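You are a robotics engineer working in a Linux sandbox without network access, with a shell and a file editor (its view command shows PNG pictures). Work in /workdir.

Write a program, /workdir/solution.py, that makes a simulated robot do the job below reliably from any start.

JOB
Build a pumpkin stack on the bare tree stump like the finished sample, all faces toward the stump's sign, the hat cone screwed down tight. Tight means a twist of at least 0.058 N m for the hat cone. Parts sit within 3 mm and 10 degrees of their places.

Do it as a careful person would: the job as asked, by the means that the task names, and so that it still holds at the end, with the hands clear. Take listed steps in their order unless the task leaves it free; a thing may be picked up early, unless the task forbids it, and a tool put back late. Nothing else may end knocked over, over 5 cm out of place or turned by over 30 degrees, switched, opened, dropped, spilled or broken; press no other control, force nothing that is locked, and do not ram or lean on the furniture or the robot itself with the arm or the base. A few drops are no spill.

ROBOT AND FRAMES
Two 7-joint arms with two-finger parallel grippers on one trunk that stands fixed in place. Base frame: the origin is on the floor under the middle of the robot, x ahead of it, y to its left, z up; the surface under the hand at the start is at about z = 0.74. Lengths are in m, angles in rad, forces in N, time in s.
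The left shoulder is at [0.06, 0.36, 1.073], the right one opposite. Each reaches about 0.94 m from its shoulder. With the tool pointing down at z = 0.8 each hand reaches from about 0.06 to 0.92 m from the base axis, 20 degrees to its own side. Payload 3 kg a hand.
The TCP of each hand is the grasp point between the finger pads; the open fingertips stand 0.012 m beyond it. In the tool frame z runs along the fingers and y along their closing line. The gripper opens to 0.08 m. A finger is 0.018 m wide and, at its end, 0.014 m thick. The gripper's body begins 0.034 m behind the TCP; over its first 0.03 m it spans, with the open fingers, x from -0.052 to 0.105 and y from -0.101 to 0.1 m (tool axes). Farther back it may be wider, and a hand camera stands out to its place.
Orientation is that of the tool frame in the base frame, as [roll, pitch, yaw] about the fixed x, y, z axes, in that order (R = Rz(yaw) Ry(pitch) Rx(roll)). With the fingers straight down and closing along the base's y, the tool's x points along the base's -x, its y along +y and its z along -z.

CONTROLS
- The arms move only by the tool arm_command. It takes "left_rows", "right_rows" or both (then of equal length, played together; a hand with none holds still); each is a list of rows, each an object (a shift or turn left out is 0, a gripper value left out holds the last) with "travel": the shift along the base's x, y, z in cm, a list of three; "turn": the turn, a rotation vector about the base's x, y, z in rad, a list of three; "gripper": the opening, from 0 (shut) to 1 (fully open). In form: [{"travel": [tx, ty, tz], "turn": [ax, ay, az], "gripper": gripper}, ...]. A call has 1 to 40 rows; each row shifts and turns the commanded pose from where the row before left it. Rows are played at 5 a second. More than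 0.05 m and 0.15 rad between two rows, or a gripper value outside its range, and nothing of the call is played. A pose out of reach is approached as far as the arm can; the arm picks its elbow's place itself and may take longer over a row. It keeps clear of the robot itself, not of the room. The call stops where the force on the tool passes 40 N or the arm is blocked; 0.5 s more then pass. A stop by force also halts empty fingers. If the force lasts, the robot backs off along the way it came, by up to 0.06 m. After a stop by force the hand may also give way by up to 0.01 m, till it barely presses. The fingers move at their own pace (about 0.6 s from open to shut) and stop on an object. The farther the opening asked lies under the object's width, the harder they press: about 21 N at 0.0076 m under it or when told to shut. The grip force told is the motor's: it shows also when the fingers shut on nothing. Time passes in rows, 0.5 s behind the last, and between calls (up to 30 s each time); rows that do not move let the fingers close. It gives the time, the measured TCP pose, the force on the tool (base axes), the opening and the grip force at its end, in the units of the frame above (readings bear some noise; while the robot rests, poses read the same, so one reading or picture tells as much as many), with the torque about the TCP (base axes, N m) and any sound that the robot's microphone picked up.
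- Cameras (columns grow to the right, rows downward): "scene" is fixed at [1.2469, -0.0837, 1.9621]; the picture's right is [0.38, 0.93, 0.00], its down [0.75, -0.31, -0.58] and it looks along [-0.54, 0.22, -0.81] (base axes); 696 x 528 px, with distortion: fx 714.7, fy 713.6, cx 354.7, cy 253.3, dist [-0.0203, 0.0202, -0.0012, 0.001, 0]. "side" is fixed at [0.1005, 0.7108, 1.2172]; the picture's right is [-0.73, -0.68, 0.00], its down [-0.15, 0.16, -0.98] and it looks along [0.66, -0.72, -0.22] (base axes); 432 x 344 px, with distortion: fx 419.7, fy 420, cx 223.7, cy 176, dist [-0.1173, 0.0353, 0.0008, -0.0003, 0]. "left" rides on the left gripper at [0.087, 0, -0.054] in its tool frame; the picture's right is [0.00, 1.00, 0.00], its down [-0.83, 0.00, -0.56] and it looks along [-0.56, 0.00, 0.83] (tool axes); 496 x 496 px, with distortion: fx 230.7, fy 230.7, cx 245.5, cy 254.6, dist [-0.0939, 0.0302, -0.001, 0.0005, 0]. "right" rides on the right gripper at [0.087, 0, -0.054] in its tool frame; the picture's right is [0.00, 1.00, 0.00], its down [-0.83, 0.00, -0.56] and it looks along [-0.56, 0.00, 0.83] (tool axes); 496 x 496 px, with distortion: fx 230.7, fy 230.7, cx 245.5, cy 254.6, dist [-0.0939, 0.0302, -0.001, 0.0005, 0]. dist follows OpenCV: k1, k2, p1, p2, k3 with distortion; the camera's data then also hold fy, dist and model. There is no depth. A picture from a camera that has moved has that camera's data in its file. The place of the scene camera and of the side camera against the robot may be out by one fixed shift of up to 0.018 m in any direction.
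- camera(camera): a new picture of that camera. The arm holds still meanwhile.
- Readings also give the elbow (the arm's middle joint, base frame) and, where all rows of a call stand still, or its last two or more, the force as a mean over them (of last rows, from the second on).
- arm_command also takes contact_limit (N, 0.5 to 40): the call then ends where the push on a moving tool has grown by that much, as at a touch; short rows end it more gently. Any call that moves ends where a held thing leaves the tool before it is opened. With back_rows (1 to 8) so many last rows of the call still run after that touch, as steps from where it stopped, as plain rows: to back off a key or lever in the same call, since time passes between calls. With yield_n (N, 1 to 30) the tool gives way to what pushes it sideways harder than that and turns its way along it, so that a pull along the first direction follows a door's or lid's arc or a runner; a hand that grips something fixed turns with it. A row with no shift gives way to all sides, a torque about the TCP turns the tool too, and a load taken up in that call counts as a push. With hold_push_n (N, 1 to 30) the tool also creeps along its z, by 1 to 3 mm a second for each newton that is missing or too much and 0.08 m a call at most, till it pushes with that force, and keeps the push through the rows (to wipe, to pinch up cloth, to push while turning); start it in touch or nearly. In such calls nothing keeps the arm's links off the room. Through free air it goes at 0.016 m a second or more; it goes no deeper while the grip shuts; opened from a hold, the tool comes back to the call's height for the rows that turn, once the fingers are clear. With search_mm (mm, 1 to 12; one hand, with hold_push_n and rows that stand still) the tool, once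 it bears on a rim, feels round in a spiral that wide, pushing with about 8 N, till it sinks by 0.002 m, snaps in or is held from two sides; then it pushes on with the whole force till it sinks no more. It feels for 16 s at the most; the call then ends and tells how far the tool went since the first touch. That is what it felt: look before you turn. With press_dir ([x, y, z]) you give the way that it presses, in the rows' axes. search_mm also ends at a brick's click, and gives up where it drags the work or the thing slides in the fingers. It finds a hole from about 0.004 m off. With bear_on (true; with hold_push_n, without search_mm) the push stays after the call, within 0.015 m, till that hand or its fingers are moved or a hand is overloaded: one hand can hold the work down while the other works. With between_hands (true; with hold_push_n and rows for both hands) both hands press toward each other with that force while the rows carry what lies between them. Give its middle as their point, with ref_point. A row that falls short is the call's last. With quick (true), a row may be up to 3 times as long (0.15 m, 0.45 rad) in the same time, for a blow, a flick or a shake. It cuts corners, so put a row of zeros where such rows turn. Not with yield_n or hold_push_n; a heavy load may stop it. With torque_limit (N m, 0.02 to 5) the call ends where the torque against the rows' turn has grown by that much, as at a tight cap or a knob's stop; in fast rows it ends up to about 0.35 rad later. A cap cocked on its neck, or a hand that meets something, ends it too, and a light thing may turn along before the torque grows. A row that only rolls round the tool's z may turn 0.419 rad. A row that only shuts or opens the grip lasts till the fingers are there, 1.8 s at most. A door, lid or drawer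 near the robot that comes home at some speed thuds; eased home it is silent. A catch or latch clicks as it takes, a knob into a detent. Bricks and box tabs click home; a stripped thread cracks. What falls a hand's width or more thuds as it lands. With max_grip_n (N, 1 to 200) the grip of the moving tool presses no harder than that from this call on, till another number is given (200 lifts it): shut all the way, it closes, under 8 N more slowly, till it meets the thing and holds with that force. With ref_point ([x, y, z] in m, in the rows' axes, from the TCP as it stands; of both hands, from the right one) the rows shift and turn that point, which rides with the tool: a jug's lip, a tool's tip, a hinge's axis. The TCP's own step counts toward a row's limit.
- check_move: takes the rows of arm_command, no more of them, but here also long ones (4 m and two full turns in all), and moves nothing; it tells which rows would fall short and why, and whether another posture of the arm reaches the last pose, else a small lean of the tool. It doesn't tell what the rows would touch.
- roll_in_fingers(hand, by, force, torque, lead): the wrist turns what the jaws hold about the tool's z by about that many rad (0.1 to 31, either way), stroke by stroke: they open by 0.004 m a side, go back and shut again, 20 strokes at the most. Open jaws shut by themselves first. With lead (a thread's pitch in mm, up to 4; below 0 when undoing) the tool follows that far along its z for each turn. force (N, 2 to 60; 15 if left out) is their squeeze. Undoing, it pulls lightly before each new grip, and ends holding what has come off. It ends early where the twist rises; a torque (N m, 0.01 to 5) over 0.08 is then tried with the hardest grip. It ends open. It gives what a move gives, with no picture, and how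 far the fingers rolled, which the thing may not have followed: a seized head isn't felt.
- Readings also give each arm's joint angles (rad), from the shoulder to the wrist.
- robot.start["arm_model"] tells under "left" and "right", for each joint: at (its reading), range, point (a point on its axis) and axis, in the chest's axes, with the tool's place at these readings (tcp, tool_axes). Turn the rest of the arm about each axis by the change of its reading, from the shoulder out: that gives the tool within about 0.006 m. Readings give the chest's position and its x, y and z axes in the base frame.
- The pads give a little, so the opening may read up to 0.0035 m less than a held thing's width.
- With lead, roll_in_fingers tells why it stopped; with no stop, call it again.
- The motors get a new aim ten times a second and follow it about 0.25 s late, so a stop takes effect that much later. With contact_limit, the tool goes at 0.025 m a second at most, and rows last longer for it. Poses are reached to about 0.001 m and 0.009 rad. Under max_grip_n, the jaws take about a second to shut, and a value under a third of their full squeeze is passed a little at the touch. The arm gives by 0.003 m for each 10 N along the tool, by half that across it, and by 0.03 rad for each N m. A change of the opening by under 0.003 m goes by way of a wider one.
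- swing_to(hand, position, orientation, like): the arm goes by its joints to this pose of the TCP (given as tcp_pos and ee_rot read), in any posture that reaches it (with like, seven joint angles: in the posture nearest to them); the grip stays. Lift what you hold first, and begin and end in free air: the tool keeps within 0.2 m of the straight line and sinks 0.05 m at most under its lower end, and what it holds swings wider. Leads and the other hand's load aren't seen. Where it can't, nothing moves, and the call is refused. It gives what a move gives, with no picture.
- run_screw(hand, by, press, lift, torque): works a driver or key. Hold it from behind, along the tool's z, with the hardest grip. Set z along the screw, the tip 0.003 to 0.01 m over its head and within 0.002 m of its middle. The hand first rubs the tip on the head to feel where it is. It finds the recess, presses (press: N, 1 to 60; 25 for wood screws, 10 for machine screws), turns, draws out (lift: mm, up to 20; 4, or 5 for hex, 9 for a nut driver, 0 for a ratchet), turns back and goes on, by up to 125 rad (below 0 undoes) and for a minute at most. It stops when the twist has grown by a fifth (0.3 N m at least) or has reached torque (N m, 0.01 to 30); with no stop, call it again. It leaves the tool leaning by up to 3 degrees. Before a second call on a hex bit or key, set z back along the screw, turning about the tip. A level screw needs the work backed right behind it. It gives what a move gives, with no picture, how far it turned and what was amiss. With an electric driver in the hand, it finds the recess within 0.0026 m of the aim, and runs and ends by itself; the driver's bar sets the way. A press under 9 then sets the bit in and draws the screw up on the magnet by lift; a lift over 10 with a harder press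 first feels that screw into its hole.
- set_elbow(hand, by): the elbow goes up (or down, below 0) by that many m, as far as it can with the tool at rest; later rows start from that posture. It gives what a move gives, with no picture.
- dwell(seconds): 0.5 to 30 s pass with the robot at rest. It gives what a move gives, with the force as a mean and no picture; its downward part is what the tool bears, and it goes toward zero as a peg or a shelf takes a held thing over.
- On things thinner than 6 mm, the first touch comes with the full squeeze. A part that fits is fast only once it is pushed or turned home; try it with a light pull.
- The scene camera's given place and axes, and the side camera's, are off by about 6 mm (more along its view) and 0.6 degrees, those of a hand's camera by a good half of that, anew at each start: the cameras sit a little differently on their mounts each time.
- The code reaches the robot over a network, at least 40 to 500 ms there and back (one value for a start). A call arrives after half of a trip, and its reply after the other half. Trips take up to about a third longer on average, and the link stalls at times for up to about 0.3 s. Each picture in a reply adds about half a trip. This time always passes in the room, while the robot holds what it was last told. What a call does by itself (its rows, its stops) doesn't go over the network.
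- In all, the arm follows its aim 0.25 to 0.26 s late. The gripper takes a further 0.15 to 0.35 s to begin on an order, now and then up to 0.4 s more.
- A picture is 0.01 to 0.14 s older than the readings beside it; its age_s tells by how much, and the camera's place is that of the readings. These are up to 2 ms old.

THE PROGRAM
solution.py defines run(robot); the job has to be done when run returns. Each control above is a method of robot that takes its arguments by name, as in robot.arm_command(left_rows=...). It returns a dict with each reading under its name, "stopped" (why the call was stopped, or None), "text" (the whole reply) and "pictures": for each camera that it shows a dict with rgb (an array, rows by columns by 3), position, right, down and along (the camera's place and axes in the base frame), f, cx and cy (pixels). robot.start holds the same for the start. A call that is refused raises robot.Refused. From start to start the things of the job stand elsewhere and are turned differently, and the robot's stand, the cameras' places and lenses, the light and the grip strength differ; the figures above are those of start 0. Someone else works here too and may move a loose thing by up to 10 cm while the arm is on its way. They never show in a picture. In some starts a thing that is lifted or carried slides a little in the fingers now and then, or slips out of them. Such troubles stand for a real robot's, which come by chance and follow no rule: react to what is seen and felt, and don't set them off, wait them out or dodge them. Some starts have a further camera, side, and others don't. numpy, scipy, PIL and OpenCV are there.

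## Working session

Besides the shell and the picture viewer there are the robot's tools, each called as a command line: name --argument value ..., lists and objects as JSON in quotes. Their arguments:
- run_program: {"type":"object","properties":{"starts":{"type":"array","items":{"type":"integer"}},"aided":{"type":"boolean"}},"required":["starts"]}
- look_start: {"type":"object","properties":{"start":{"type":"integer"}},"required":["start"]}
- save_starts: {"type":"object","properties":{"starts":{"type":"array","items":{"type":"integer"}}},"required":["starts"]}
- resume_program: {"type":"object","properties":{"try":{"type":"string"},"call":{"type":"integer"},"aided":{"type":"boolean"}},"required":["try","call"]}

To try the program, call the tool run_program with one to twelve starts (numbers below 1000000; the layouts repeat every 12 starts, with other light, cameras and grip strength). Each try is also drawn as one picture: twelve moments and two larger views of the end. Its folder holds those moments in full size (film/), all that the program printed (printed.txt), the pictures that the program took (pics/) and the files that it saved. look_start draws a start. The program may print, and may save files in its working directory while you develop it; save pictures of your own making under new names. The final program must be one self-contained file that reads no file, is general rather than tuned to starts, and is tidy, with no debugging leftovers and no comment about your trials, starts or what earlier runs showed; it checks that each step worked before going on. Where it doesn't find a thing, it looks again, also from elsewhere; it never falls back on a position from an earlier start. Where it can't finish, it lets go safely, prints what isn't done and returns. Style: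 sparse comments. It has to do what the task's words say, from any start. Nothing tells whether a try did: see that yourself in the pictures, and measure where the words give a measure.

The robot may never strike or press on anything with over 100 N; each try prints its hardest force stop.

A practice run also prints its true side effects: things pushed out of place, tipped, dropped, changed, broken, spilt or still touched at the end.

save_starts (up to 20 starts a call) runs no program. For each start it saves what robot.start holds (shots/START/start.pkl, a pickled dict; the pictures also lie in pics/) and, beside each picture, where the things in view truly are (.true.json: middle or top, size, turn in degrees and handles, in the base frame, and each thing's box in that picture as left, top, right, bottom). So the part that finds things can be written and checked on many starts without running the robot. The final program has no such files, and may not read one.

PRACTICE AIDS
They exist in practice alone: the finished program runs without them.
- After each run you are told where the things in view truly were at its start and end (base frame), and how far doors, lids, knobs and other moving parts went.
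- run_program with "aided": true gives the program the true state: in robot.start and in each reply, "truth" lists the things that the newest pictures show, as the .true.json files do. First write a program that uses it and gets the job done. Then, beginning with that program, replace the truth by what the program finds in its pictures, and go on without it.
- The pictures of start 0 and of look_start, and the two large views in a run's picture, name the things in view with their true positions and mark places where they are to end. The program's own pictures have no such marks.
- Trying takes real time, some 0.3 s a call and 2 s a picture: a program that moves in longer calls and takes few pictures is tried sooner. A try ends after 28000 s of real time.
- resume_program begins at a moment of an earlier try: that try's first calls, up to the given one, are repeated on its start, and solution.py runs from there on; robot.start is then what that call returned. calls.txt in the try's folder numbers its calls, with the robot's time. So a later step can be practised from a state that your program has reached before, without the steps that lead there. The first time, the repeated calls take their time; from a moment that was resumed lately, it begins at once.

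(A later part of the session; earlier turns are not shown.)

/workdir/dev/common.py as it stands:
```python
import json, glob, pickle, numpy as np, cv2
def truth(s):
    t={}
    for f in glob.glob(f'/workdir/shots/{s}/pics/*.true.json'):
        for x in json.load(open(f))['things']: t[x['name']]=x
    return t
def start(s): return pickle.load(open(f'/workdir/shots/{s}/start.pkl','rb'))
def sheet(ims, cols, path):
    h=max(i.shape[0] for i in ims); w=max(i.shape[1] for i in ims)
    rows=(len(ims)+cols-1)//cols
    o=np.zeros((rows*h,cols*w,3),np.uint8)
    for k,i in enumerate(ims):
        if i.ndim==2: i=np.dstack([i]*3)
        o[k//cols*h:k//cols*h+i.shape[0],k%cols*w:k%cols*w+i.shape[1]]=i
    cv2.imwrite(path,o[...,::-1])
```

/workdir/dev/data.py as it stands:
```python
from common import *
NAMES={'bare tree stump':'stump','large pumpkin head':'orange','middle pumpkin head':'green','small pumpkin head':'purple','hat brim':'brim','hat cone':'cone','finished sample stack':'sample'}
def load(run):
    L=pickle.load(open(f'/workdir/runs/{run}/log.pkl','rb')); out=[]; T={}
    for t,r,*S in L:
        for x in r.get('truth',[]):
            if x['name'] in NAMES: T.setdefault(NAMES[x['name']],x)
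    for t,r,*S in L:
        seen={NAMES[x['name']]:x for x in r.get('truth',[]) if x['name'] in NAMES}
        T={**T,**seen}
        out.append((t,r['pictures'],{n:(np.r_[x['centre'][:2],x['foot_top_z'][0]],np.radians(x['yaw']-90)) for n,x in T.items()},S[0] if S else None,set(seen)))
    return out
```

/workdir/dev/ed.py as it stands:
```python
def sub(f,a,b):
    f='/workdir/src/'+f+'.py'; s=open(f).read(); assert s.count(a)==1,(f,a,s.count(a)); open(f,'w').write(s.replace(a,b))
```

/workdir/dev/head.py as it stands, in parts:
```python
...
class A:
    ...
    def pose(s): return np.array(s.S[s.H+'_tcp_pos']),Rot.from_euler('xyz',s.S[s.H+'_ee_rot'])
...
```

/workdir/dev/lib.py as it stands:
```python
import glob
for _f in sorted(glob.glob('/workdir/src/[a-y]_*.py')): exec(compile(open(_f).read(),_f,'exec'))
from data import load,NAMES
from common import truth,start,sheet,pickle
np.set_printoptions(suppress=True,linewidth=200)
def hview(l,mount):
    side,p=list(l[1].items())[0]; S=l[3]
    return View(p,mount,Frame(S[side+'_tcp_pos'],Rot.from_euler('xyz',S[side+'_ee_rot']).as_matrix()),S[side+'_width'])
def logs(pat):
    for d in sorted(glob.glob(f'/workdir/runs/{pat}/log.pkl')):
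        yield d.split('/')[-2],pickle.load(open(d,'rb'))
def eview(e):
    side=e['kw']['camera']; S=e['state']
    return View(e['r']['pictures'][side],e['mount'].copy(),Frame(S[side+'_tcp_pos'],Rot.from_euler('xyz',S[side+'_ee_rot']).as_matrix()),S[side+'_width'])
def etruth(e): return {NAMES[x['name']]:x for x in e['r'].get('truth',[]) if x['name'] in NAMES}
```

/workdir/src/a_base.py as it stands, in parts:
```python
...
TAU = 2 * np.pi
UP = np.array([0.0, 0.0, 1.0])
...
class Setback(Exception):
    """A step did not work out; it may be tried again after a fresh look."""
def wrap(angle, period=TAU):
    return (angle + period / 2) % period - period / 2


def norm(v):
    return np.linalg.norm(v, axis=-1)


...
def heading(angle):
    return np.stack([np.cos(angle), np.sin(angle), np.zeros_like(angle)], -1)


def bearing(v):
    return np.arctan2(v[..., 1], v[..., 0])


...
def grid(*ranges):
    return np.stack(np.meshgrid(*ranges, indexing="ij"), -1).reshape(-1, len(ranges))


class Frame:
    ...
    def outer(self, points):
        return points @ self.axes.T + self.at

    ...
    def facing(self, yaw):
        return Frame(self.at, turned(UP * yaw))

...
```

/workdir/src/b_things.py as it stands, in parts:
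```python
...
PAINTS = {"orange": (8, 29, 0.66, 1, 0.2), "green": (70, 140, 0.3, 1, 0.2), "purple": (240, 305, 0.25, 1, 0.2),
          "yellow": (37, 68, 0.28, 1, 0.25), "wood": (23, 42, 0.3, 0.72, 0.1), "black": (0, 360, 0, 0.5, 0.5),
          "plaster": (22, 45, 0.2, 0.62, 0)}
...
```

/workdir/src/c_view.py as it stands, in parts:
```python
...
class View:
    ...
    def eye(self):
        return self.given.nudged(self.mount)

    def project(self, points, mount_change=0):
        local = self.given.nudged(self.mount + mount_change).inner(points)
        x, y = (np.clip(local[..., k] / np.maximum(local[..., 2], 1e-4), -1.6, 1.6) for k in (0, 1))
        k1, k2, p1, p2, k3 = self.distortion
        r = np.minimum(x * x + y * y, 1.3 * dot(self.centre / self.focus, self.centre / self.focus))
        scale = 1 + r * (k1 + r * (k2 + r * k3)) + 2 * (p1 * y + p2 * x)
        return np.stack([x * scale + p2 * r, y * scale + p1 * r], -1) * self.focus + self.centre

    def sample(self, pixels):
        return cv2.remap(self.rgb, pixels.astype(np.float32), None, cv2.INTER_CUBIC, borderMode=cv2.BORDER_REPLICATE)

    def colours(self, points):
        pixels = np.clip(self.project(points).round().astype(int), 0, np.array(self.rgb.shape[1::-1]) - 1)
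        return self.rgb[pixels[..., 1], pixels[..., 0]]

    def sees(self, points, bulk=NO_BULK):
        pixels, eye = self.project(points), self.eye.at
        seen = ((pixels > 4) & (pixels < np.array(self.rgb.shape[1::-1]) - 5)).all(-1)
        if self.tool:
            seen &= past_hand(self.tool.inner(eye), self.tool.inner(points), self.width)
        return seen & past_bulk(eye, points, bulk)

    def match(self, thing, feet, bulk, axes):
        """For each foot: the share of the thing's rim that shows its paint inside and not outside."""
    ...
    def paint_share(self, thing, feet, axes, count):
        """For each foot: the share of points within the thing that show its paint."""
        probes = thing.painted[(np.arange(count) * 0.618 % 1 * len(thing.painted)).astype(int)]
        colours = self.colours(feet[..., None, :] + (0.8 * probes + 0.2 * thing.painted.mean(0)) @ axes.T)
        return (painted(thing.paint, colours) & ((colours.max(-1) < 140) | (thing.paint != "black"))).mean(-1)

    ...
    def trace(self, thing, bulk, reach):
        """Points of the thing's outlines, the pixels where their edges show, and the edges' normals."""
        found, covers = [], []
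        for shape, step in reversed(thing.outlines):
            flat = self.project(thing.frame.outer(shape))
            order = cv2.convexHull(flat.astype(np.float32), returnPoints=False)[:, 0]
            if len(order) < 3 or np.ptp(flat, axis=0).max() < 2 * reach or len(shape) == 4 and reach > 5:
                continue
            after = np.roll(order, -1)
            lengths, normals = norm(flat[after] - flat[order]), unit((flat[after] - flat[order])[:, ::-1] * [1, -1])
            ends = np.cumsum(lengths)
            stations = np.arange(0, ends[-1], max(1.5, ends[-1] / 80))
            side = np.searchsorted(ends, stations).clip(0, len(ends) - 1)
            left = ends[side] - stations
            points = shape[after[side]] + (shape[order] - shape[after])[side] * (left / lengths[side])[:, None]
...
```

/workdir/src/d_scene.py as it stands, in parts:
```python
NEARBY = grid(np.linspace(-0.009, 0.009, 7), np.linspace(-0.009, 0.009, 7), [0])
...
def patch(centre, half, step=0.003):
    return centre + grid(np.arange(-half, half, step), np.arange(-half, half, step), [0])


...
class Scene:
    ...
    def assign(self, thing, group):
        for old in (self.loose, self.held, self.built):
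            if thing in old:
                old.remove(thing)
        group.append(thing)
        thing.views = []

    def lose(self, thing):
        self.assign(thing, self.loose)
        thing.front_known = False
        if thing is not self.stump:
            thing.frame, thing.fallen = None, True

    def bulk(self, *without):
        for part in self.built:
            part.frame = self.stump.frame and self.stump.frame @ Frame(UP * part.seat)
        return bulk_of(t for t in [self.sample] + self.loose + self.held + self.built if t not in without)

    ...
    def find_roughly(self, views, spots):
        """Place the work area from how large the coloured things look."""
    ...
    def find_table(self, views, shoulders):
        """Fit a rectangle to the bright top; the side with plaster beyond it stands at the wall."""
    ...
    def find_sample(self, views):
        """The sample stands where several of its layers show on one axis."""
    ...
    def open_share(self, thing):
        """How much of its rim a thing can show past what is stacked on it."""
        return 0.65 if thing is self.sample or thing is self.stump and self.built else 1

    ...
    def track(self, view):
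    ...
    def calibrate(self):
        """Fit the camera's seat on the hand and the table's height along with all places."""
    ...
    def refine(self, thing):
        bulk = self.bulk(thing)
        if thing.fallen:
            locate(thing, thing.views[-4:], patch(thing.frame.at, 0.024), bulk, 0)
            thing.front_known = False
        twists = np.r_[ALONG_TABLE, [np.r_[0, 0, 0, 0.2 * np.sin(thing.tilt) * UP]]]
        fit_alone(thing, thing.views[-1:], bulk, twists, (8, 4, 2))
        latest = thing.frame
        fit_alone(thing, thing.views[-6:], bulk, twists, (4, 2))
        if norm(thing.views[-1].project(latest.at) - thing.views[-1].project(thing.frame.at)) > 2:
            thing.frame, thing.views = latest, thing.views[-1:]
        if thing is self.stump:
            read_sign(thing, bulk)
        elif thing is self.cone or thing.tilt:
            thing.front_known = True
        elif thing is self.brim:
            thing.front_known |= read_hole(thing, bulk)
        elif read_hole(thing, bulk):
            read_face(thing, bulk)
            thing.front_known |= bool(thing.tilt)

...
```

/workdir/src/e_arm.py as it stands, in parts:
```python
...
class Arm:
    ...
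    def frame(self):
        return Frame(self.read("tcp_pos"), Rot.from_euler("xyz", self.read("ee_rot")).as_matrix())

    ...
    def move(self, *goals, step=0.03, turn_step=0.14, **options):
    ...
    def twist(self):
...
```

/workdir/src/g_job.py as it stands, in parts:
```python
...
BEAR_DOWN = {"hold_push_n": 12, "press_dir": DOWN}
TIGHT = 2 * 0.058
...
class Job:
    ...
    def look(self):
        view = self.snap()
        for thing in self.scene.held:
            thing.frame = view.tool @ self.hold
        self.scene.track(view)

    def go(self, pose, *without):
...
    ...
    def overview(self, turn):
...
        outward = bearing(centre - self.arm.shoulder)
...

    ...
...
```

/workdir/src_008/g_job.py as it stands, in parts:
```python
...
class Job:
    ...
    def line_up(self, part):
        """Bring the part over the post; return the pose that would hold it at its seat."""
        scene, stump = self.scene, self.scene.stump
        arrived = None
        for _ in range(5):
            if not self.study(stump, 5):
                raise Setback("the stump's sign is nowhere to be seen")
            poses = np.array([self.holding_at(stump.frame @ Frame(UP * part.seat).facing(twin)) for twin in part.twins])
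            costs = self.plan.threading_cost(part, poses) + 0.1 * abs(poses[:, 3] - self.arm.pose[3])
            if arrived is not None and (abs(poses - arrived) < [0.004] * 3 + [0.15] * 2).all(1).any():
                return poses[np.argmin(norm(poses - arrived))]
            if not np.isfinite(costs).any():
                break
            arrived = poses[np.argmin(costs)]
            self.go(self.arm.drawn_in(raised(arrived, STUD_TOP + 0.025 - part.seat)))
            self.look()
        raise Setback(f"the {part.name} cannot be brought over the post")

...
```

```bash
        self.view = View(self.picture(self.arm.side), self.mount, self.arm.frame(), self.arm.read("width"))
        return self.view

    def look(self):
        view = self.snap()
        for thing in self.scene.held:
            thing.frame = view.tool @ self.hold
        self.scene.track(view)

    def go(self, pose, *without):
        """Cross over everything, see that the way down is still free, and come down with a light touch."""
        arm, plan, width = self.arm, self.plan, self.arm.read("width")
        descent = plan.ascent(pose)[::-1]
        depth = descent[0, 2] - pose[2]
        if not arm.move(*plan.route(descent[0], width, self.load), step=0.02 if self.load else 0.04):
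            raise Setback("the arm was stopped on its way")
        if depth > 0.06:
            self.look()
            if plan.access(pose[None], width, plan.obstacles(*without), self.load)[0] < GAP / 3:
                raise Setback("the way down is no longer free")
        if depth > 0 and not arm.move(*descent[1:], pose, step=0.005, contact_limit=5):
            raise Setback("the hand met something on its way down")

    def overview(self, turn):
        centre, lean = self.scene.centre, 0.25 if turn else -0.15
        outward = bearing(centre - self.arm.shoulder)
        at = centre + 0.33 * UP - (0.04 if turn else 0.13) * heading(outward)
        return self.arm.drawn_in(self.arm.unwind([*at, outward + np.pi + self.arm.mirror * turn, lean]))

    def survey(self):
        scene = self.scene
        room = grid(np.arange(0.2, 1.1, 0.005), np.arange(-0.8, 0.8, 0.005), [self.arms[0].shoulder[2] - 0.22])
        if not scene.find_roughly([View(self.robot.start["pictures"]["scene"])], room):
            for arm in self.arms:
                park(arm)
            if not scene.find_roughly([View(self.picture(camera)) for camera in self.robot.start["pictures"]], room):
                raise Setback("the parts are nowhere to be seen")
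        self.arm, idle = sorted(self.arms, key=lambda arm: norm(arm.shoulder - scene.centre))
        park(idle)
        self.arm.move(self.arm.drawn_in(raised(self.arm.pose, max(scene.centre[2] + 0.3 - self.arm.pose[2], 0))))
        views, shoulders = [], np.array([arm.shoulder for arm in self.arms])
        for turn in (0, -1.3, 1.3, 0.6, -0.6, 0):
            self.arm.move(*self.arm.drawn_in(np.linspace(self.arm.pose, self.overview(turn), 6)[1:]))
            views.append(self.snap())
            if scene.find_roughly(views[-2:], patch(scene.centre, 0.33)) and len(views) > 2 and scene.find_sample(views):
                break
        else:
            raise Setback("the sample is nowhere to be seen")
        scene.centre += (scene.sample.frame.at - scene.centre) / 3
        for _ in range(2):
            scene.find_table(views, shoulders)
        for view in views:
            scene.track(view)
        scene.calibrate()
        scene.find_table(views, shoulders)
        self.plan = Planner(self.arm, scene)

    def find(self, thing):
        turns = iter((0.1, 1.3, -1.3, 0, 2.6))
        while not thing.views:
            turn = next(turns, None)
            if turn is None:
                raise Setback(f"the {thing.name} is nowhere to be seen")
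            self.go(self.overview(turn))
            self.look()
        self.scene.refine(thing)

    def look_at(self, things, bearings, weights):
        """Look at the first thing's sides, with the other things in the picture too."""
        thing, eye = things[0], self.view.tool.inverse() @ self.view.eye
        out = heading(thing.frame.yaw + np.asarray(bearings))
        points = thing.frame.at + 0.95 * thing.radius * out + 0.6 * thing.height * UP
        pose = self.plan.viewpoint(eye, things, points, unit(out + 0.15 * UP), weights, self.arm.read("width"), self.load)
        self.go(self.overview(0) if pose is None else pose)
        self.look()

    def study(self, thing, looks):
        """Find the thing and look at the sides not yet seen until its front is known."""
        self.find(thing)
        for _ in range(looks):
            if thing.front_known and len(thing.views) > thing.fallen:
                break
            sides, bulk = ROUND[::30], self.scene.bulk(thing)
            out = heading(thing.frame.yaw + sides)
            points = thing.frame.at + thing.radius * out + UP * thing.height / 2
            seen = sum(sharpness(view.eye.at, points, out) * view.sees(points, bulk) for view in thing.views)
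            self.look_at([thing], sides, np.exp(-8 * seen))
            self.find(thing)

    def study_stump(self):
        self.study(self.scene.stump, 6)
        if not self.scene.stump.front_known:
            raise Setback("the stump's sign is nowhere to be seen")

    def pick(self, thing, grasp):
        arm, scene, planned = self.arm, self.scene, thing.frame
        if abs(arm.read("width") - jaw_width(thing)) > 0.004:
            arm.open(jaw_width(thing))
        self.go(arm.drawn_in(raised(grasp, 0.05)), thing)
        self.look()
        if self.view not in thing.views or norm(thing.frame.at - planned.at) > 0.01:
            raise Setback(f"the {thing.name} is not where it was")
        scene.refine(thing)
        scene.calibrate()
        grasp = grasp + np.r_[thing.frame.at - planned.at, 0, 0]
        if self.plan.clearance(grasp, jaw_width(thing), self.plan.obstacles(thing)) < GAP / 3:
            raise Setback(f"the way to the {thing.name} is no longer free")
        if not arm.settle(grasp, 0.03):
            raise Setback(f"the hand met something at the {thing.name}")
        thing.views = []
        if not arm.shut_on(thing.grip_width):
            raise Setback(f"the fingers missed the {thing.name}")
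        self.hold = arm.frame().inverse() @ thing.frame
        self.hold.at[1] -= self.hold.outer(UP * thing.grip_height)[1]
        scene.assign(thing, scene.held)
        thing.fallen = bool(thing.tilt)

    def holding_at(self, frame):
        return self.arm.unwind(pose_of(frame @ self.hold.inverse()))

    def let_go(self, thing, group):
        self.scene.assign(thing, group)
        self.arm.open(jaw_width(thing))
        self.arm.move(*self.plan.ascent(self.arm.pose), step=0.02)

    def set_down(self, thing, place):
        arm, low = self.arm, self.holding_at(place)
        if thing is self.scene.stump:
            arm.move(raised(arm.pose, 0.012), step=0.004)
            arm.move(raised(low, 0.012), step=0.005, contact_limit=6)
        else:
            self.go(arm.drawn_in(raised(low, 0.015)))
        arm.move(raised(arm.pose, low[2] - 0.001 - arm.pose[2]), step=0.003, contact_limit=4)
        thing.frame = Frame([*(arm.frame() @ self.hold).at[:2], self.scene.centre[2]], place.axes)
        self.let_go(thing, self.scene.loose)

    def roll_upright(self, part):
        """Lean the hand over, then roll the part on the table like a wheel between the fingers."""
        arm, start = self.arm, self.plan.rolling_start(part)
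        self.go(raised(start, 0.025))
        arm.move(raised(start, -0.006), step=0.003, contact_limit=3)
        standing = self.scene.centre[2] + max(min(part.height, 2 * part.radius) / 2, LOWEST_GRIP) + 0.002
        way = np.clip((part.tilt - ROLL_LEAN + LEANS.min()) * part.radius * 1.4, 0.01, ROLL_LENGTH)
        for _ in range(round(way / 0.01)):
            arm.move(arm.pose - np.r_[0.01 * heading(start[3]), 0, 0], step=0.002, hold_push_n=6, press_dir=DOWN)
            if arm.pose[2] < standing:
                break
        self.let_go(part, self.scene.loose)
        self.scene.lose(part)

    def line_up(self, part):
        """Bring the part over the post; return the pose that would hold it at its seat."""
        stump, arrived = self.scene.stump, None
        for _ in range(5):
            self.study_stump()
            poses = np.array([self.holding_at(stump.frame @ Frame(UP * part.seat).facing(twin)) for twin in part.twins])
            if arrived is not None and (abs(poses - arrived) < [0.006] * 3 + [0.2] * 2).all(1).any():
                return poses[np.argmin(norm(poses - arrived))]
            costs = self.plan.threading_cost(part, poses) + 0.1 * abs(poses[:, 3] - self.arm.pose[3])
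            if not np.isfinite(costs).any():
                break
            arrived = poses[np.argmin(costs)]
            self.go(self.arm.drawn_in(raised(arrived, STUD_TOP + 0.025 - part.seat)), stump)
            self.look()
            hold, middle = in_hand(part, self.view, self.hold), UP * part.height / 2
            if 0.002 < norm(hold.outer(middle) - self.hold.outer(middle)) < 0.015:
                self.hold = hold
        self.put_away(part)
        raise Setback(f"the {part.name} cannot be brought over the post in this grip")

    def put_away(self, thing):
        thing.frame = self.arm.frame() @ self.hold
        places = self.plan.places(thing, self.holding_at(thing.frame.facing(thing.frame.yaw)))
        if not places:
            raise Setback(f"there is no room to set the {thing.name} down")
        self.set_down(thing, places[0])

    def thread(self, part):
        arm, scene = self.arm, self.scene
        seated = self.line_up(part)
        bottom = max(scene.centre[2] + STUD_TOP - FINGER_DEPTH, seated[2])
        entered = seated[2] + (THREAD_LENGTH + 0.002 if part is scene.cone else POST_TOP - 0.005 - part.seat)
        scene.stump.views = []
        arm.settle(raised(seated, STUD_TOP + 0.003 - part.seat))
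        for twist in (0, 0.05, -0.1, 0.15, -0.2):
            if twist:
                arm.move(arm.pose + [0, 0, 0.002, twist, 0], step=0.002, contact_limit=5)
            arm.move(raised(arm.pose, bottom - arm.pose[2]), step=0.003, contact_limit=3)
            if arm.pose[2] > entered:
                arm.play([STILL] * 3, hold_push_n=4, search_mm=3, press_dir=DOWN)
            if arm.pose[2] < entered:
                break
        else:
            raise Setback(f"the {part.name} does not go onto the post")
        arm.move(raised(arm.pose, min(bottom - arm.pose[2], 0)), step=0.003, contact_limit=4)
        self.look()
        if norm((scene.stump.frame.at - arm.pose[:3])[:2]) > 0.015:
            raise Setback(f"the stump is no longer under the {part.name}")
        self.let_go(part, scene.built)

    def inspect(self, part, highest=0.003):
        """Look whether the part sits at its seat; if it is not on the stack, it counts as lost."""
        scene = self.scene
        part.lay(0)
        scene.assign(part, scene.built)
        for side in (0, 1.2, -1.2):
            part.frame = scene.stump.frame @ Frame(UP * part.seat)
            self.look_at([part, scene.stump], side + np.array([-0.5, 0, 0.5]), 1)
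            self.find(scene.stump)
            if -0.003 < scene.height_off_seat(part, self.view) < highest:
                return True
        scene.lose(part)
        return False

    def tighten(self, end, idle_twist):
        """Turn on in small steps and measure the twist at rest."""
        arm = self.arm
        arm.play([STILL] * 8, bear_on=True, **BEAR_DOWN)
        for _ in range(12):
            if arm.pose[3] < end[3]:
                break
            arm.move(arm.pose - [0, 0, 0, 0.06, 0])
            if all(arm.twist() - idle_twist > share * TIGHT for share in (1, 0.9)):
                return True
        return False

    def screw(self):
        arm, stump, cone = self.arm, self.scene.stump, self.scene.cone
        planned = self.plan.stroke()
        self.go(arm.drawn_in(raised(planned[0], 0.05)), stump)
        self.look()
        self.find(stump)
        shift = stump.frame.at[:2] - planned[0, :2]
        if norm(shift) > 0.01 or norm(arm.pose[3:] - planned[0, 3:]) > 0.05:
            raise Setback("the stump is not where it was")
        start, end = planned + [*shift, THREAD_LENGTH + 0.0005, 0, 0]
        advance = THREAD_PITCH * (start[3] - end[3]) / TAU
        idle_twist, stump.views, tight = (arm.twist() + arm.twist()) / 2, [], False
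        for sunk in np.arange(0, 1.8 * THREAD_LENGTH, advance):
            if not arm.settle(raised(start, -min(sunk, THREAD_LENGTH - 0.001))) and arm.pose[2] > start[2] + 0.004:
                raise Setback("the hand met something at the hat cone")
            if not arm.shut_on(cone.grip_width):
                raise Setback("the fingers missed the hat cone")
            while not (tight or arm.pose[3] < end[3] + 0.03):
                if not arm.move(np.r_[arm.pose[:3], end[3:]], torque_limit=TIGHT, **BEAR_DOWN):
                    tight = self.tighten(end, idle_twist)
            arm.open(jaw_width(cone))
            if tight:
                return
            arm.move(*raised(np.array([np.r_[start[:3], arm.pose[3:]], start]), 0.008))
        raise Setback("the hat cone does not tighten")

    def advance(self, part):
        """Take the next step with the part; True once it is seen to be in its place."""
        scene = self.scene
        if part in scene.loose and part.fallen and not part.frame:
            self.go(self.overview(0.1))
            self.look()
        if part in scene.built or part.fallen and not part.frame:
            if self.inspect(part, 0.003 + THREAD_LENGTH * (part is scene.cone)):
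                if part is scene.cone:
                    self.screw()
                    return self.inspect(part)
                return True
        if part in scene.loose:
            self.study_stump()
            self.study(part, 4)
            self.study_stump()
            grasp = self.plan.grasp(part, for_use=True) if part.front_known else None
            if grasp is None:
                thing, grasp, place = self.plan.make_way(part)
                self.pick(thing, grasp)
                self.set_down(thing, place)
                return False
            self.pick(part, grasp)
        if part.tilt:
            self.roll_upright(part)
        else:
            self.thread(part)
        return False

    def recover(self, part=None):
        """Get the hand free and high, with nothing in it but the part, and look the table over."""
        arm, scene = self.arm, self.scene
        if scene.held and not arm.gripped:
            scene.lose(scene.held[0])
        if scene.held and part not in scene.held:
            self.put_away(scene.held[0])
        if not scene.held:
            arm.open(arm.read("width") + 0.016)
        self.go(self.overview(0.1))
        self.look()

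    def place(self, part):
        troubled = False
        for _ in range(ATTEMPTS):
            try:
                if troubled:
                    self.recover(part)
                troubled = False
                if self.advance(part):
                    return
            except Setback as setback:
                print(f"Setback: {setback}.")
                troubled = True
        raise Setback(f"the {part.name} could not be put in its place")

    def build(self):
        self.survey()
        for part in self.scene.parts:
            self.place(part)
            if not self.scene.faces_sign(part, self.view):
                raise Setback(f"the {part.name} does not face the sign")
            self.done.append(part)

    def withdraw(self):
        for thing in list(self.scene.held):
            if self.arm.gripped:
                self.put_away(thing)
        if self.arm.gripped:
            self.arm.open(self.arm.read("width") + 0.02)
        self.arm.move(*self.plan.ascent(self.arm.pose), step=0.02)
        self.go(self.overview(0))


def run(robot):
    job = Job(robot)
    try:
        job.build()
    except Setback as setback:
        missing = ", ".join(part.name for part in job.scene.parts if part not in job.done)
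        print(f"Not done: {missing} ({setback}).")
    try:
        if job.plan:
            job.withdraw()
    except Setback as setback:
        print(f"The hand could not withdraw fully: {setback}.")
EOF
python - <<'EOF'
from ed import *
s=open('/workdir/src/d_scene.py').read().rstrip('\n')+'''

    def height_off_seat(self, part, view):
        """How far above its seat a part of the stack shows; infinite if it does not show there."""
        bulk = self.bulk(self.stump, *self.built)
        seat = part.frame
        if view.paint_share(part, seat.at, seat.axes, 60) < 0.45:
            return np.inf
        fit_alone(part, [view], bulk, np.diag([0.0005, 0.0005, 0.005, 0, 0, 0])[:3], (10, 6, 5.5))
        return part.frame.at[2] - seat.at[2]

    def faces_sign(self, part, view):
        bulk = self.bulk(self.stump, *self.built)
        return not (isinstance(part, Pumpkin) and face_side(part, part.frame, [view], bulk))


'''
open('/workdir/src/d_scene.py','w').write(s)
EOF
cat > ../src/z_debug.py <<'EOF'


import pickle, traceback, time
_run = run
_N = {'bare tree stump':'stump','large pumpkin head':'orange','middle pumpkin head':'green','small pumpkin head':'purple','hat brim':'brim','hat cone':'cone','finished sample stack':'sample'}
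def _n(t): return t.name.replace('hat ','').split()[0]
class _Spy:
    def __init__(s, r): s.r=r; s.log=[]; s.T={}; s.t=0; s.f=open('notes.txt','w'); s.n=0; s.job=None
    def note(s,*a): print(f'[{s.n} {s.t:.0f}s]',*a,file=s.f,flush=True)
    def __getattr__(s, k):
        v=getattr(s.r,k)
        if k in('start','Refused'): return v
        def call(**kw):
            s.n+=1
            r=v(**kw); j=s.job; s.t=r.get('clock',s.t)
            s.T.update({_N[x['name']]:x for x in r.get('truth',[]) if x['name'] in _N})
            e=dict(n=s.n,k=k,kw=kw,r=r)
            if k=='camera' and j and j.arm and kw['camera']==j.arm.side:
                e.update(state=j.arm.state,mount=j.mount.copy(),held=[_n(t) for t in j.scene.held],built=[_n(t) for t in j.scene.built],hold=j.hold and (j.hold.at.copy(),j.hold.axes),level=j.scene.centre[2],frames={_n(t):t.frame and (t.frame.at,t.frame.axes) for t in [j.scene.stump,j.scene.sample]+j.scene.parts},sides=j.scene.sides,wall=j.scene.wall,centre=j.scene.centre.copy())
            s.log.append(e)
            if k!='camera' and (r['stopped'] or 'hold_push_n' in kw or 'reach' in r['text'] or 'sound' in r['text'].lower()):
                side=j.arm.side if j.arm else 'left'
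                s.note('  call',{a:b for a,b in kw.items() if 'rows' not in a and a!='press_dir'},'z',r[side+'_tcp_pos'][2],'F',r[side+'_force'],'M',r[side+'_moment'][2],'|',r['stopped'],'|',r['text'].split('clock')[0][:300].replace('\n',' '),[l for l in r['text'].split('\n') if 'sound' in l.lower()])
            return r
        return call
def _err(spy,t):
    x=spy.T.get(_n(t))
    if not t.frame: return f'{_n(t)} none'
    if not x: return f'{_n(t)} {t.frame.at.round(4)} {np.degrees(t.frame.yaw):.1f} tilt {np.degrees(t.tilt):.0f} {t.front_known} v{len(t.views)}'
    c=t.frame.outer(UP*(.079 if t.name=='stump' else t.height/2))
    return f"{_n(t)} err {((c-x['centre'])*1e3).round(1)} yaw {np.degrees(wrap(t.frame.yaw-np.radians(x['yaw']-90),TAU/len(t.twins))):.1f} tilt {np.degrees(t.tilt):.0f}/{x['tilt']} {t.front_known} v{len(t.views)}"
def run(robot):
    np.set_printoptions(suppress=True,precision=4,linewidth=200,legacy='1.25')
    spy=_Spy(robot)
    def wrapm(c,name,after=None,before=True):
        f=getattr(c,name,None)
        if f is None: return
        def g(self,*a,**k):
            if c is Job: spy.job=self
            if before: spy.note(name,*[getattr(x,'name',x.at if isinstance(x,Frame) else x) for x in a])
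            o=f(self,*a,**k)
            if after: after(self,o,*a)
            return o
        setattr(c,name,g)
    for n in ('survey','pick','set_down','thread','inspect','screw','recover','place','roll_upright','tighten','put_away','withdraw'): wrapm(Job,n)
    wrapm(Job,'let_go',lambda j,o,*a:spy.note('let_go'),False)
    wrapm(Job,'look',lambda j,o:spy.note('  look',j.arm.pose.round(2),*[_err(spy,t)+f' w {j.arm.read("width")} hold {j.hold.at}' for t in j.scene.held],''.join(_n(t)[0] if t.views else _n(t)[0].upper() for t in j.scene.loose if not t.views or t.views==[j.view])),False)
    wrapm(Scene,'refine',lambda s,o,t:spy.note('    ',_err(spy,t)),False)
    wrapm(Scene,'height_off_seat',lambda s,o,t,v:spy.note('     seat',_n(t),round(o*1e3,1),'paint',round(v.paint_share(t,t.frame.at,t.frame.axes,60),2)),False)
    wrapm(Scene,'find_sample',lambda s,o,v:spy.note('     find_sample',o),False)
    wrapm(Arm,'twist',lambda s,o:spy.note('     twist',round(o,3),round(np.degrees(s.pose[3]))),False)
    wrapm(Arm,'settle',lambda s,o,g,*a:spy.note('     settle',o,((s.measured()-g)*1e3).round(1)),False)
    wrapm(Scene,'calibrate',lambda s,o:spy.note('    cal',(spy.job.mount*1e3).round(1),s.centre),False)
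    wrapm(Setback,'__init__',lambda s,o,*a:spy.note('SETBACK',*a),False)
    ih=globals()['in_hand']
    def ih2(p,v,h):
        o=ih(p,v,h); c=UP*p.height/2
        spy.note('     in_hand',((o.outer(c)-h.outer(c))*1e3).round(1),np.degrees(Rot.from_matrix(o.axes@h.axes.T).as_rotvec()).round(1),_err(spy,p)); return o
    globals()['in_hand']=ih2
    globals()['note']=spy.note
    try: _run(spy)
    except BaseException: spy.note(traceback.format_exc()); print(traceback.format_exc()[-500:])
    print('t',round(spy.t),'calls',spy.n,'cpu',round(time.process_time()))
    pickle.dump(spy.log,open('log.pkl','wb'))
EOF
cd ..; bash mk.sh; df -h /workdir | tail -1; du -sh runs
```

```text
1390 solution.py
/dev/vda        252G  2.6G   79G   4% /
1.2G	runs
```

```bash
cd /workdir/dev; python - <<'EOF'
from ed import *
sub('c_view','''np.ptp(flat, axis=0).max() < 2 * reach or len(shape) == 4 and reach > 5:''','''np.ptp(flat, axis=0).min() < 2.1 * reach:''')
sub('d_scene','''        if thing is not self.stump:
            thing.frame, thing.fallen = None, True
''','''        if thing is self.stump:
            thing.frame = Frame([*thing.frame.at[:2], self.centre[2]])
        else:
            thing.frame, thing.fallen = None, True
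''')
sub('d_scene','''        bulk = self.bulk(self.stump, *self.built)
        seat = part.frame
''','''        bulk = self.bulk(*self.built)
        seat = part.frame
''')
sub('d_scene','''(10, 6, 5.5)''','''(8, 4, 2)''')
sub('d_scene','''twists, (8, 4, 2))''','''twists, (7, 4, 2))''')
sub('g_job','''            self.go(self.overview(turn))
            self.look()
        self.scene.refine(thing)
''','''            self.go(self.overview(turn))
            self.look()
            if not thing.views:
                self.scene.lose(thing)
        self.scene.refine(thing)
''')
sub('g_job','''        arm, scene, planned = self.arm, self.scene, thing.frame
''','''        arm, scene = self.arm, self.scene
        planned, state = thing.frame, (thing.tilt, thing.front_known)
''')
sub('g_job','''        scene.calibrate()
        grasp = grasp''','''        scene.calibrate()
        turn = wrap(thing.frame.yaw - planned.yaw, TAU / (4 if thing.tilt else len(thing.twins)))
        if state != (thing.tilt, thing.front_known) or abs(turn) > 0.3:
            raise Setback(f"the {thing.name} lies otherwise than it seemed")
        grasp = grasp''')
sub('g_job','''STUD_TOP + 0.025 - part.seat)), stump)''','''STUD_TOP + 0.025 - part.seat)))''')
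sub('g_job','''            while not (tight or arm.pose[3] < end[3] + 0.03):
                if not arm.move(np.r_[arm.pose[:3], end[3:]], torque_limit=TIGHT, **BEAR_DOWN):
                    tight = self.tighten(end, idle_twist)
''','''            tight = self.turn_cone(end, idle_twist)
''')
sub('g_job','''        idle_twist, stump.views, tight = (arm.twist() + arm.twist()) / 2, [], False
''','''        idle_twist, stump.views = (arm.twist() + arm.twist()) / 2, []
''')
sub('g_job','''    def screw(self):
''','''    def turn_cone(self, end, idle_twist):
        for _ in range(4):
            if self.arm.move(np.r_[self.arm.pose[:3], end[3:]], torque_limit=TIGHT, **BEAR_DOWN):
                break
            if self.tighten(end, idle_twist):
                return True
            if self.arm.pose[3] < end[3]:
                break
        return False

    def screw(self):
''')
sub('g_job','''            self.go(self.overview(0.1))
            self.look()
        if part in scene.built''','''            self.go(self.overview(-0.6))
            self.look()
        if part in scene.built''')
EOF
cat > t8.py <<'EOF'
from lib import *
import time
sh=np.array([[0.06,0.36,1.07],[0.06,-0.36,1.07]])
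room = grid(np.arange(0.2, 1.1, 0.005), np.arange(-0.8, 0.8, 0.005), [0.853])
import os
for s in sorted(map(int,os.listdir('/workdir/shots'))):
    sc=Scene(); ok=sc.find_roughly([View(start(s)['pictures']['scene'])],room); T=truth(s)
    c=np.mean([x['centre'] for n,x in T.items() if n in NAMES and NAMES[n] not in('cone','sample')],0)
    print(s,ok,(sc.centre-[*c[:2],.88]).round(2) if ok else '',end=' | ')
print()
for name,L in logs('008_*'):
    E=[e for e in L if 'state' in e][:3]; m=np.zeros(6)
    views=[eview(e) for e in E]
    for v in views: v.mount=m
    T={}
    for e in E: T.update(etruth(e))
    t0=time.time()
    sc=Scene(); sc.centre=np.r_[np.mean([T[k]['centre'][:2] for k in T],0),E[0]['level']]
    for k in range(3): sc.find_roughly(views[max(k-1,0):k+1],patch(sc.centre,.33))
    z=sc.centre[2]
    ok=sc.find_sample(views); sc.centre += (sc.sample.frame.at - sc.centre) / 3
    for _ in range(2): sc.find_table(views,sh)
    for v in views: sc.track(v)
    sc.calibrate()
    print(name,ok,round(z,3),round(sc.centre[2],4),[(t.frame and round(norm(t.frame.at[:2]-T[t.name.replace('hat ','').split()[0]]['centre'][:2])*1e3),len(t.views)) for t in sc.loose+[sc.sample]],round(time.time()-t0,1))
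EOF
python t8.py
```

```text
0 True [-0.01  0.   -0.  ] | 1 True [-0.    0.01  0.  ] | 2 True [0.02 0.01 0.01] | 3 True [0.01 0.01 0.  ] | 4 True [0.01 0.02 0.02] | 5 True [0.01 0.   0.  ] | 6 True [-0.01  0.    0.01] | 7 True [0.   0.01 0.  ] | 8 True [-0.05  0.    0.01] | 9 True [-0.03  0.02  0.  ] | 10 True [0.03 0.01 0.01] | 11 True [-0.    0.01 -0.  ] | 
008_start0 True 0.87 0.8786 [(0, 3), (1, 3), (1, 3), (1, 3), (1, 3), (0, 3), (1, 3)] 3.4
008_start1 True 0.871 0.8782 [(1, 3), (1, 3), (1, 3), (0, 3), (1, 3), (0, 3), (1, 3)] 2.6
008_start10 True 0.867 0.8739 [(0, 3), (2, 3), (1, 3), (2, 3), (2, 3), (2, 3), (3, 3)] 2.9
008_start11 True 0.87 0.8757 [(1, 3), (1, 3), (1, 3), (0, 3), (0, 3), (1, 3), (1, 3)] 3.1
008_start2 True 0.866 0.8769 [(1, 3), (2, 3), (1, 3), (1, 3), (0, 3), (1, 3), (2, 3)] 3.2
008_start3 True 0.867 0.8764 [(1, 3), (2, 3), (2, 3), (0, 3), (2, 3), (2, 3), (3, 3)] 3.2
008_start4 True 0.879 0.8843 [(1, 3), (1, 3), (2, 3), (2, 3), (1, 3), (2, 3), (5, 0)] 5.2
008_start5 True 0.875 0.8782 [(1, 3), (0, 3), (1, 3), (1, 3), (1, 3), (1, 3), (1, 3)] 4.0
008_start6 True 0.879 0.8833 [(1, 3), (2, 3), (1, 3), (1, 3), (2, 3), (1, 3), (1, 3)] 3.8
008_start7 True 0.877 0.8816 [(1, 3), (1, 3), (2, 3), (1, 3), (1, 3), (1, 3), (1, 3)] 4.0
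008_start8 True 0.872 0.8802 [(2, 3), (1, 3), (1, 3), (0, 3), (2, 3), (1, 3), (3, 3)] 4.3
008_start9 True 0.872 0.8795 [(1, 3), (0, 3), (3, 3), (1, 3), (3, 3), (2, 3), (7, 0)] 3.5
```

```bash
cd /workdir/dev; cat >> lib.py <<'EOF'
def short(t): return t.name.replace('hat ','').split()[0]
def tscene(e,T=None):
    """scene from truth"""
    T=T or etruth(e); sc=Scene()
    for t in list(sc.loose)+[sc.sample]:
        x=T.get(short(t))
        if x: t.frame=Frame(np.array(x['centre'])-UP*{'stump':.079,'sample':.099}.get(t.name,t.height/2)).facing(np.radians(x['yaw']-90))
        if short(t) in e['held']: sc.assign(t,sc.held)
        if short(t) in e['built']: sc.assign(t,sc.built)
    return sc
EOF
cat > t9.py <<'EOF'
from lib import *
import sys
R=[]; ims=[]
for name,L in logs(sys.argv[1]):
    for e in [e for e in L if 'state' in e][3:]:
        v=eview(e); sc=tscene(e)
        for t in (sc.sample,sc.stump):
            if t.frame and t not in sc.held:
                bulk=sc.bulk(t,*sc.built*(t is sc.stump)); shown=v.sees(t.frame.outer(t.painted),bulk).mean()
                if shown>.75:
                    m=v.match(t,t.frame.at+NEARBY,bulk,t.frame.axes).max()
                    near=t.frame.at+UP*.03+.038*heading(bearing(v.eye.at-t.frame.at)+np.linspace(-1,1,9))
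                    hsv=np.median(cv2.cvtColor(v.colours(near)[None],cv2.COLOR_RGB2HSV)[0],0)
                    R.append((name[9:],e['n'],t.name,sc.open_share(t),round(shown,2),m,hsv.round(2),v.paint_share(t,t.frame.at,np.eye(3),5)))
                    if m<.42:
                        p=v.project(t.frame.at+UP*.03); ims.append(cv2.resize(cv2.getRectSubPix(v.rgb,(124,124),tuple(p)),None,fx=2,fy=2).astype(np.uint8))
for sh in (1,.65):
    m=np.array([r[5] for r in R if r[3]==sh]); print(sh,len(m),np.percentile(m,[0,1,5,25,50,100]))
print(np.percentile([r[6] for r in R],[0,1,50,99,100],axis=0).T, np.mean([r[7]<.3 for r in R]))
for r in [r for r in R if r[5]<.42][:24]: print(*r)
if ims: sheet(ims[:18],6,'o.png')
EOF
python t9.py '008_*'
```

```text
1 67 [0.75    0.79125 0.875   0.9375  0.9375  1.     ]
0.65 323 [0.3125 0.375  0.4375 0.625  0.6875 0.875 ]
[[ 24.47999954  25.33560005  29.44500065  33.07769966  34.34000015]
 [  0.37         0.38         0.56         0.79110002   0.81      ]
 [ 31.31999969  38.81779964 101.27500153 216.99119919 222.1499939 ]] 0.035897435897435895
0 134 sample 0.65 0.92 0.375 [28.39  0.71 54.92] 0.4
4 149 stump 0.65 1.0 0.3125 [26.72  0.8  33.6 ] 0.2
5 67 stump 0.65 1.0 0.375 [28.7   0.71 54.88] 0.6
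5 146 sample 0.65 1.0 0.375 [27.45  0.69 65.19] 0.2
5 150 stump 0.65 1.0 0.375 [28.96  0.67 73.74] 0.6
9 111 sample 0.65 1.0 0.375 [25.58  0.67 52.22] 0.2
9 129 sample 0.65 1.0 0.375 [26.65  0.66 54.13] 0.4
9 138 sample 0.65 1.0 0.375 [25.78  0.67 50.53] 0.2
9 147 sample 0.65 1.0 0.375 [26.34  0.67 52.85] 0.2
9 154 sample 0.65 1.0 0.375 [26.46  0.68 44.11] 0.2
```

View /workdir/dev/o.png

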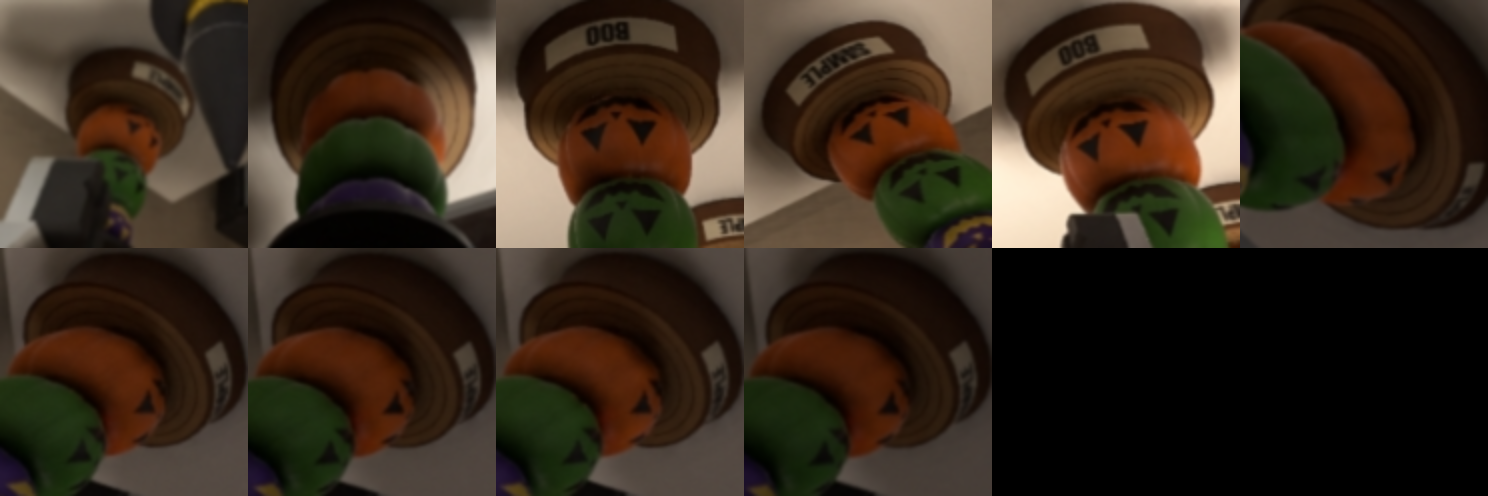

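```bash
cd /workdir/dev; python - <<'EOF'
from ed import *
sub('b_things','''"wood": (23, 42, 0.3, 0.72, 0.1)''','''"wood": (21, 42, 0.28, 0.87, 0.07)''')
EOF
python t9.py '008_*'; sed -i 's/    for v in views: sc.track(v)/    print([v.match(sc.sample,sc.sample.frame.at+NEARBY,NO_BULK,np.eye(3)).max().item() for v in views],end=" ")\n    for v in views: sc.track(v)/' t8.py; python t8.py
```

```text
1 67 [0.75    0.79125 0.89375 0.96875 1.      1.     ]
0.65 323 [0.4375 0.5625 0.625  0.6875 0.75   1.    ]
[[ 24.47999954  25.33560005  29.44500065  33.07769966  34.34000015]
 [  0.37         0.38         0.56         0.79110002   0.81      ]
 [ 31.31999969  38.81779964 101.27500153 216.99119919 222.1499939 ]] 0.0
0 True [-0.01  0.   -0.  ] | 1 True [-0.    0.01  0.  ] | 2 True [0.02 0.01 0.01] | 3 True [ 0.01 -0.    0.  ] | 4 True [0.01 0.06 0.02] | 5 True [0.01 0.   0.  ] | 6 True [-0.01  0.    0.01] | 7 True [0.   0.01 0.  ] | 8 True [-0.05  0.    0.01] | 9 True [-0.01  0.01  0.  ] | 10 True [ 0.01 -0.01  0.01] | 11 True [-0.    0.01 -0.  ] | 
[0.875, 0.75, 0.75] 008_start0 True 0.87 0.8787 [(0, 3), (1, 3), (1, 3), (1, 3), (1, 3), (0, 3), (1, 3)] 3.6
[0.8125, 0.9375, 0.75] 008_start1 True 0.871 0.8782 [(1, 3), (1, 3), (1, 3), (0, 3), (1, 3), (0, 3), (1, 3)] 2.5
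[0.75, 0.75, 0.8125] 008_start10 True 0.867 0.8739 [(0, 3), (2, 3), (1, 3), (2, 3), (2, 3), (2, 3), (3, 3)] 2.8
[0.8125, 0.8125, 0.8125] 008_start11 True 0.87 0.8757 [(1, 3), (1, 3), (1, 3), (0, 3), (0, 3), (1, 3), (1, 3)] 3.0
[0.8125, 0.6875, 0.625] 008_start2 True 0.866 0.8769 [(1, 3), (2, 3), (1, 3), (1, 3), (0, 3), (1, 3), (2, 3)] 2.9
[0.875, 0.75, 0.875] 008_start3 True 0.867 0.8764 [(1, 3), (2, 3), (2, 3), (0, 3), (2, 3), (2, 3), (3, 3)] 2.7
[0.8125, 0.8125, 0.6875] 008_start4 True 0.879 0.8844 [(1, 3), (1, 3), (2, 3), (2, 3), (1, 3), (2, 3), (1, 3)] 4.3
[0.8125, 0.8125, 0.8125] 008_start5 True 0.875 0.8782 [(1, 3), (0, 3), (1, 3), (1, 3), (1, 3), (1, 3), (1, 3)] 4.4
[0.75, 0.8125, 0.75] 008_start6 True 0.879 0.8833 [(1, 3), (2, 3), (1, 3), (1, 3), (2, 3), (1, 3), (1, 3)] 4.0
[0.8125, 0.75, 0.6875] 008_start7 True 0.877 0.8816 [(1, 3), (1, 3), (2, 3), (1, 3), (1, 3), (1, 3), (1, 3)] 4.0
[0.8125, 0.875, 0.8125] 008_start8 True 0.872 0.8802 [(2, 3), (1, 3), (1, 3), (0, 3), (2, 3), (1, 3), (3, 3)] 4.0
[0.8125, 0.75, 0.375] 008_start9 True 0.872 0.8812 [(2, 3), (1, 3), (2, 3), (0, 3), (3, 3), (2, 3), (1, 3)] 3.1
```

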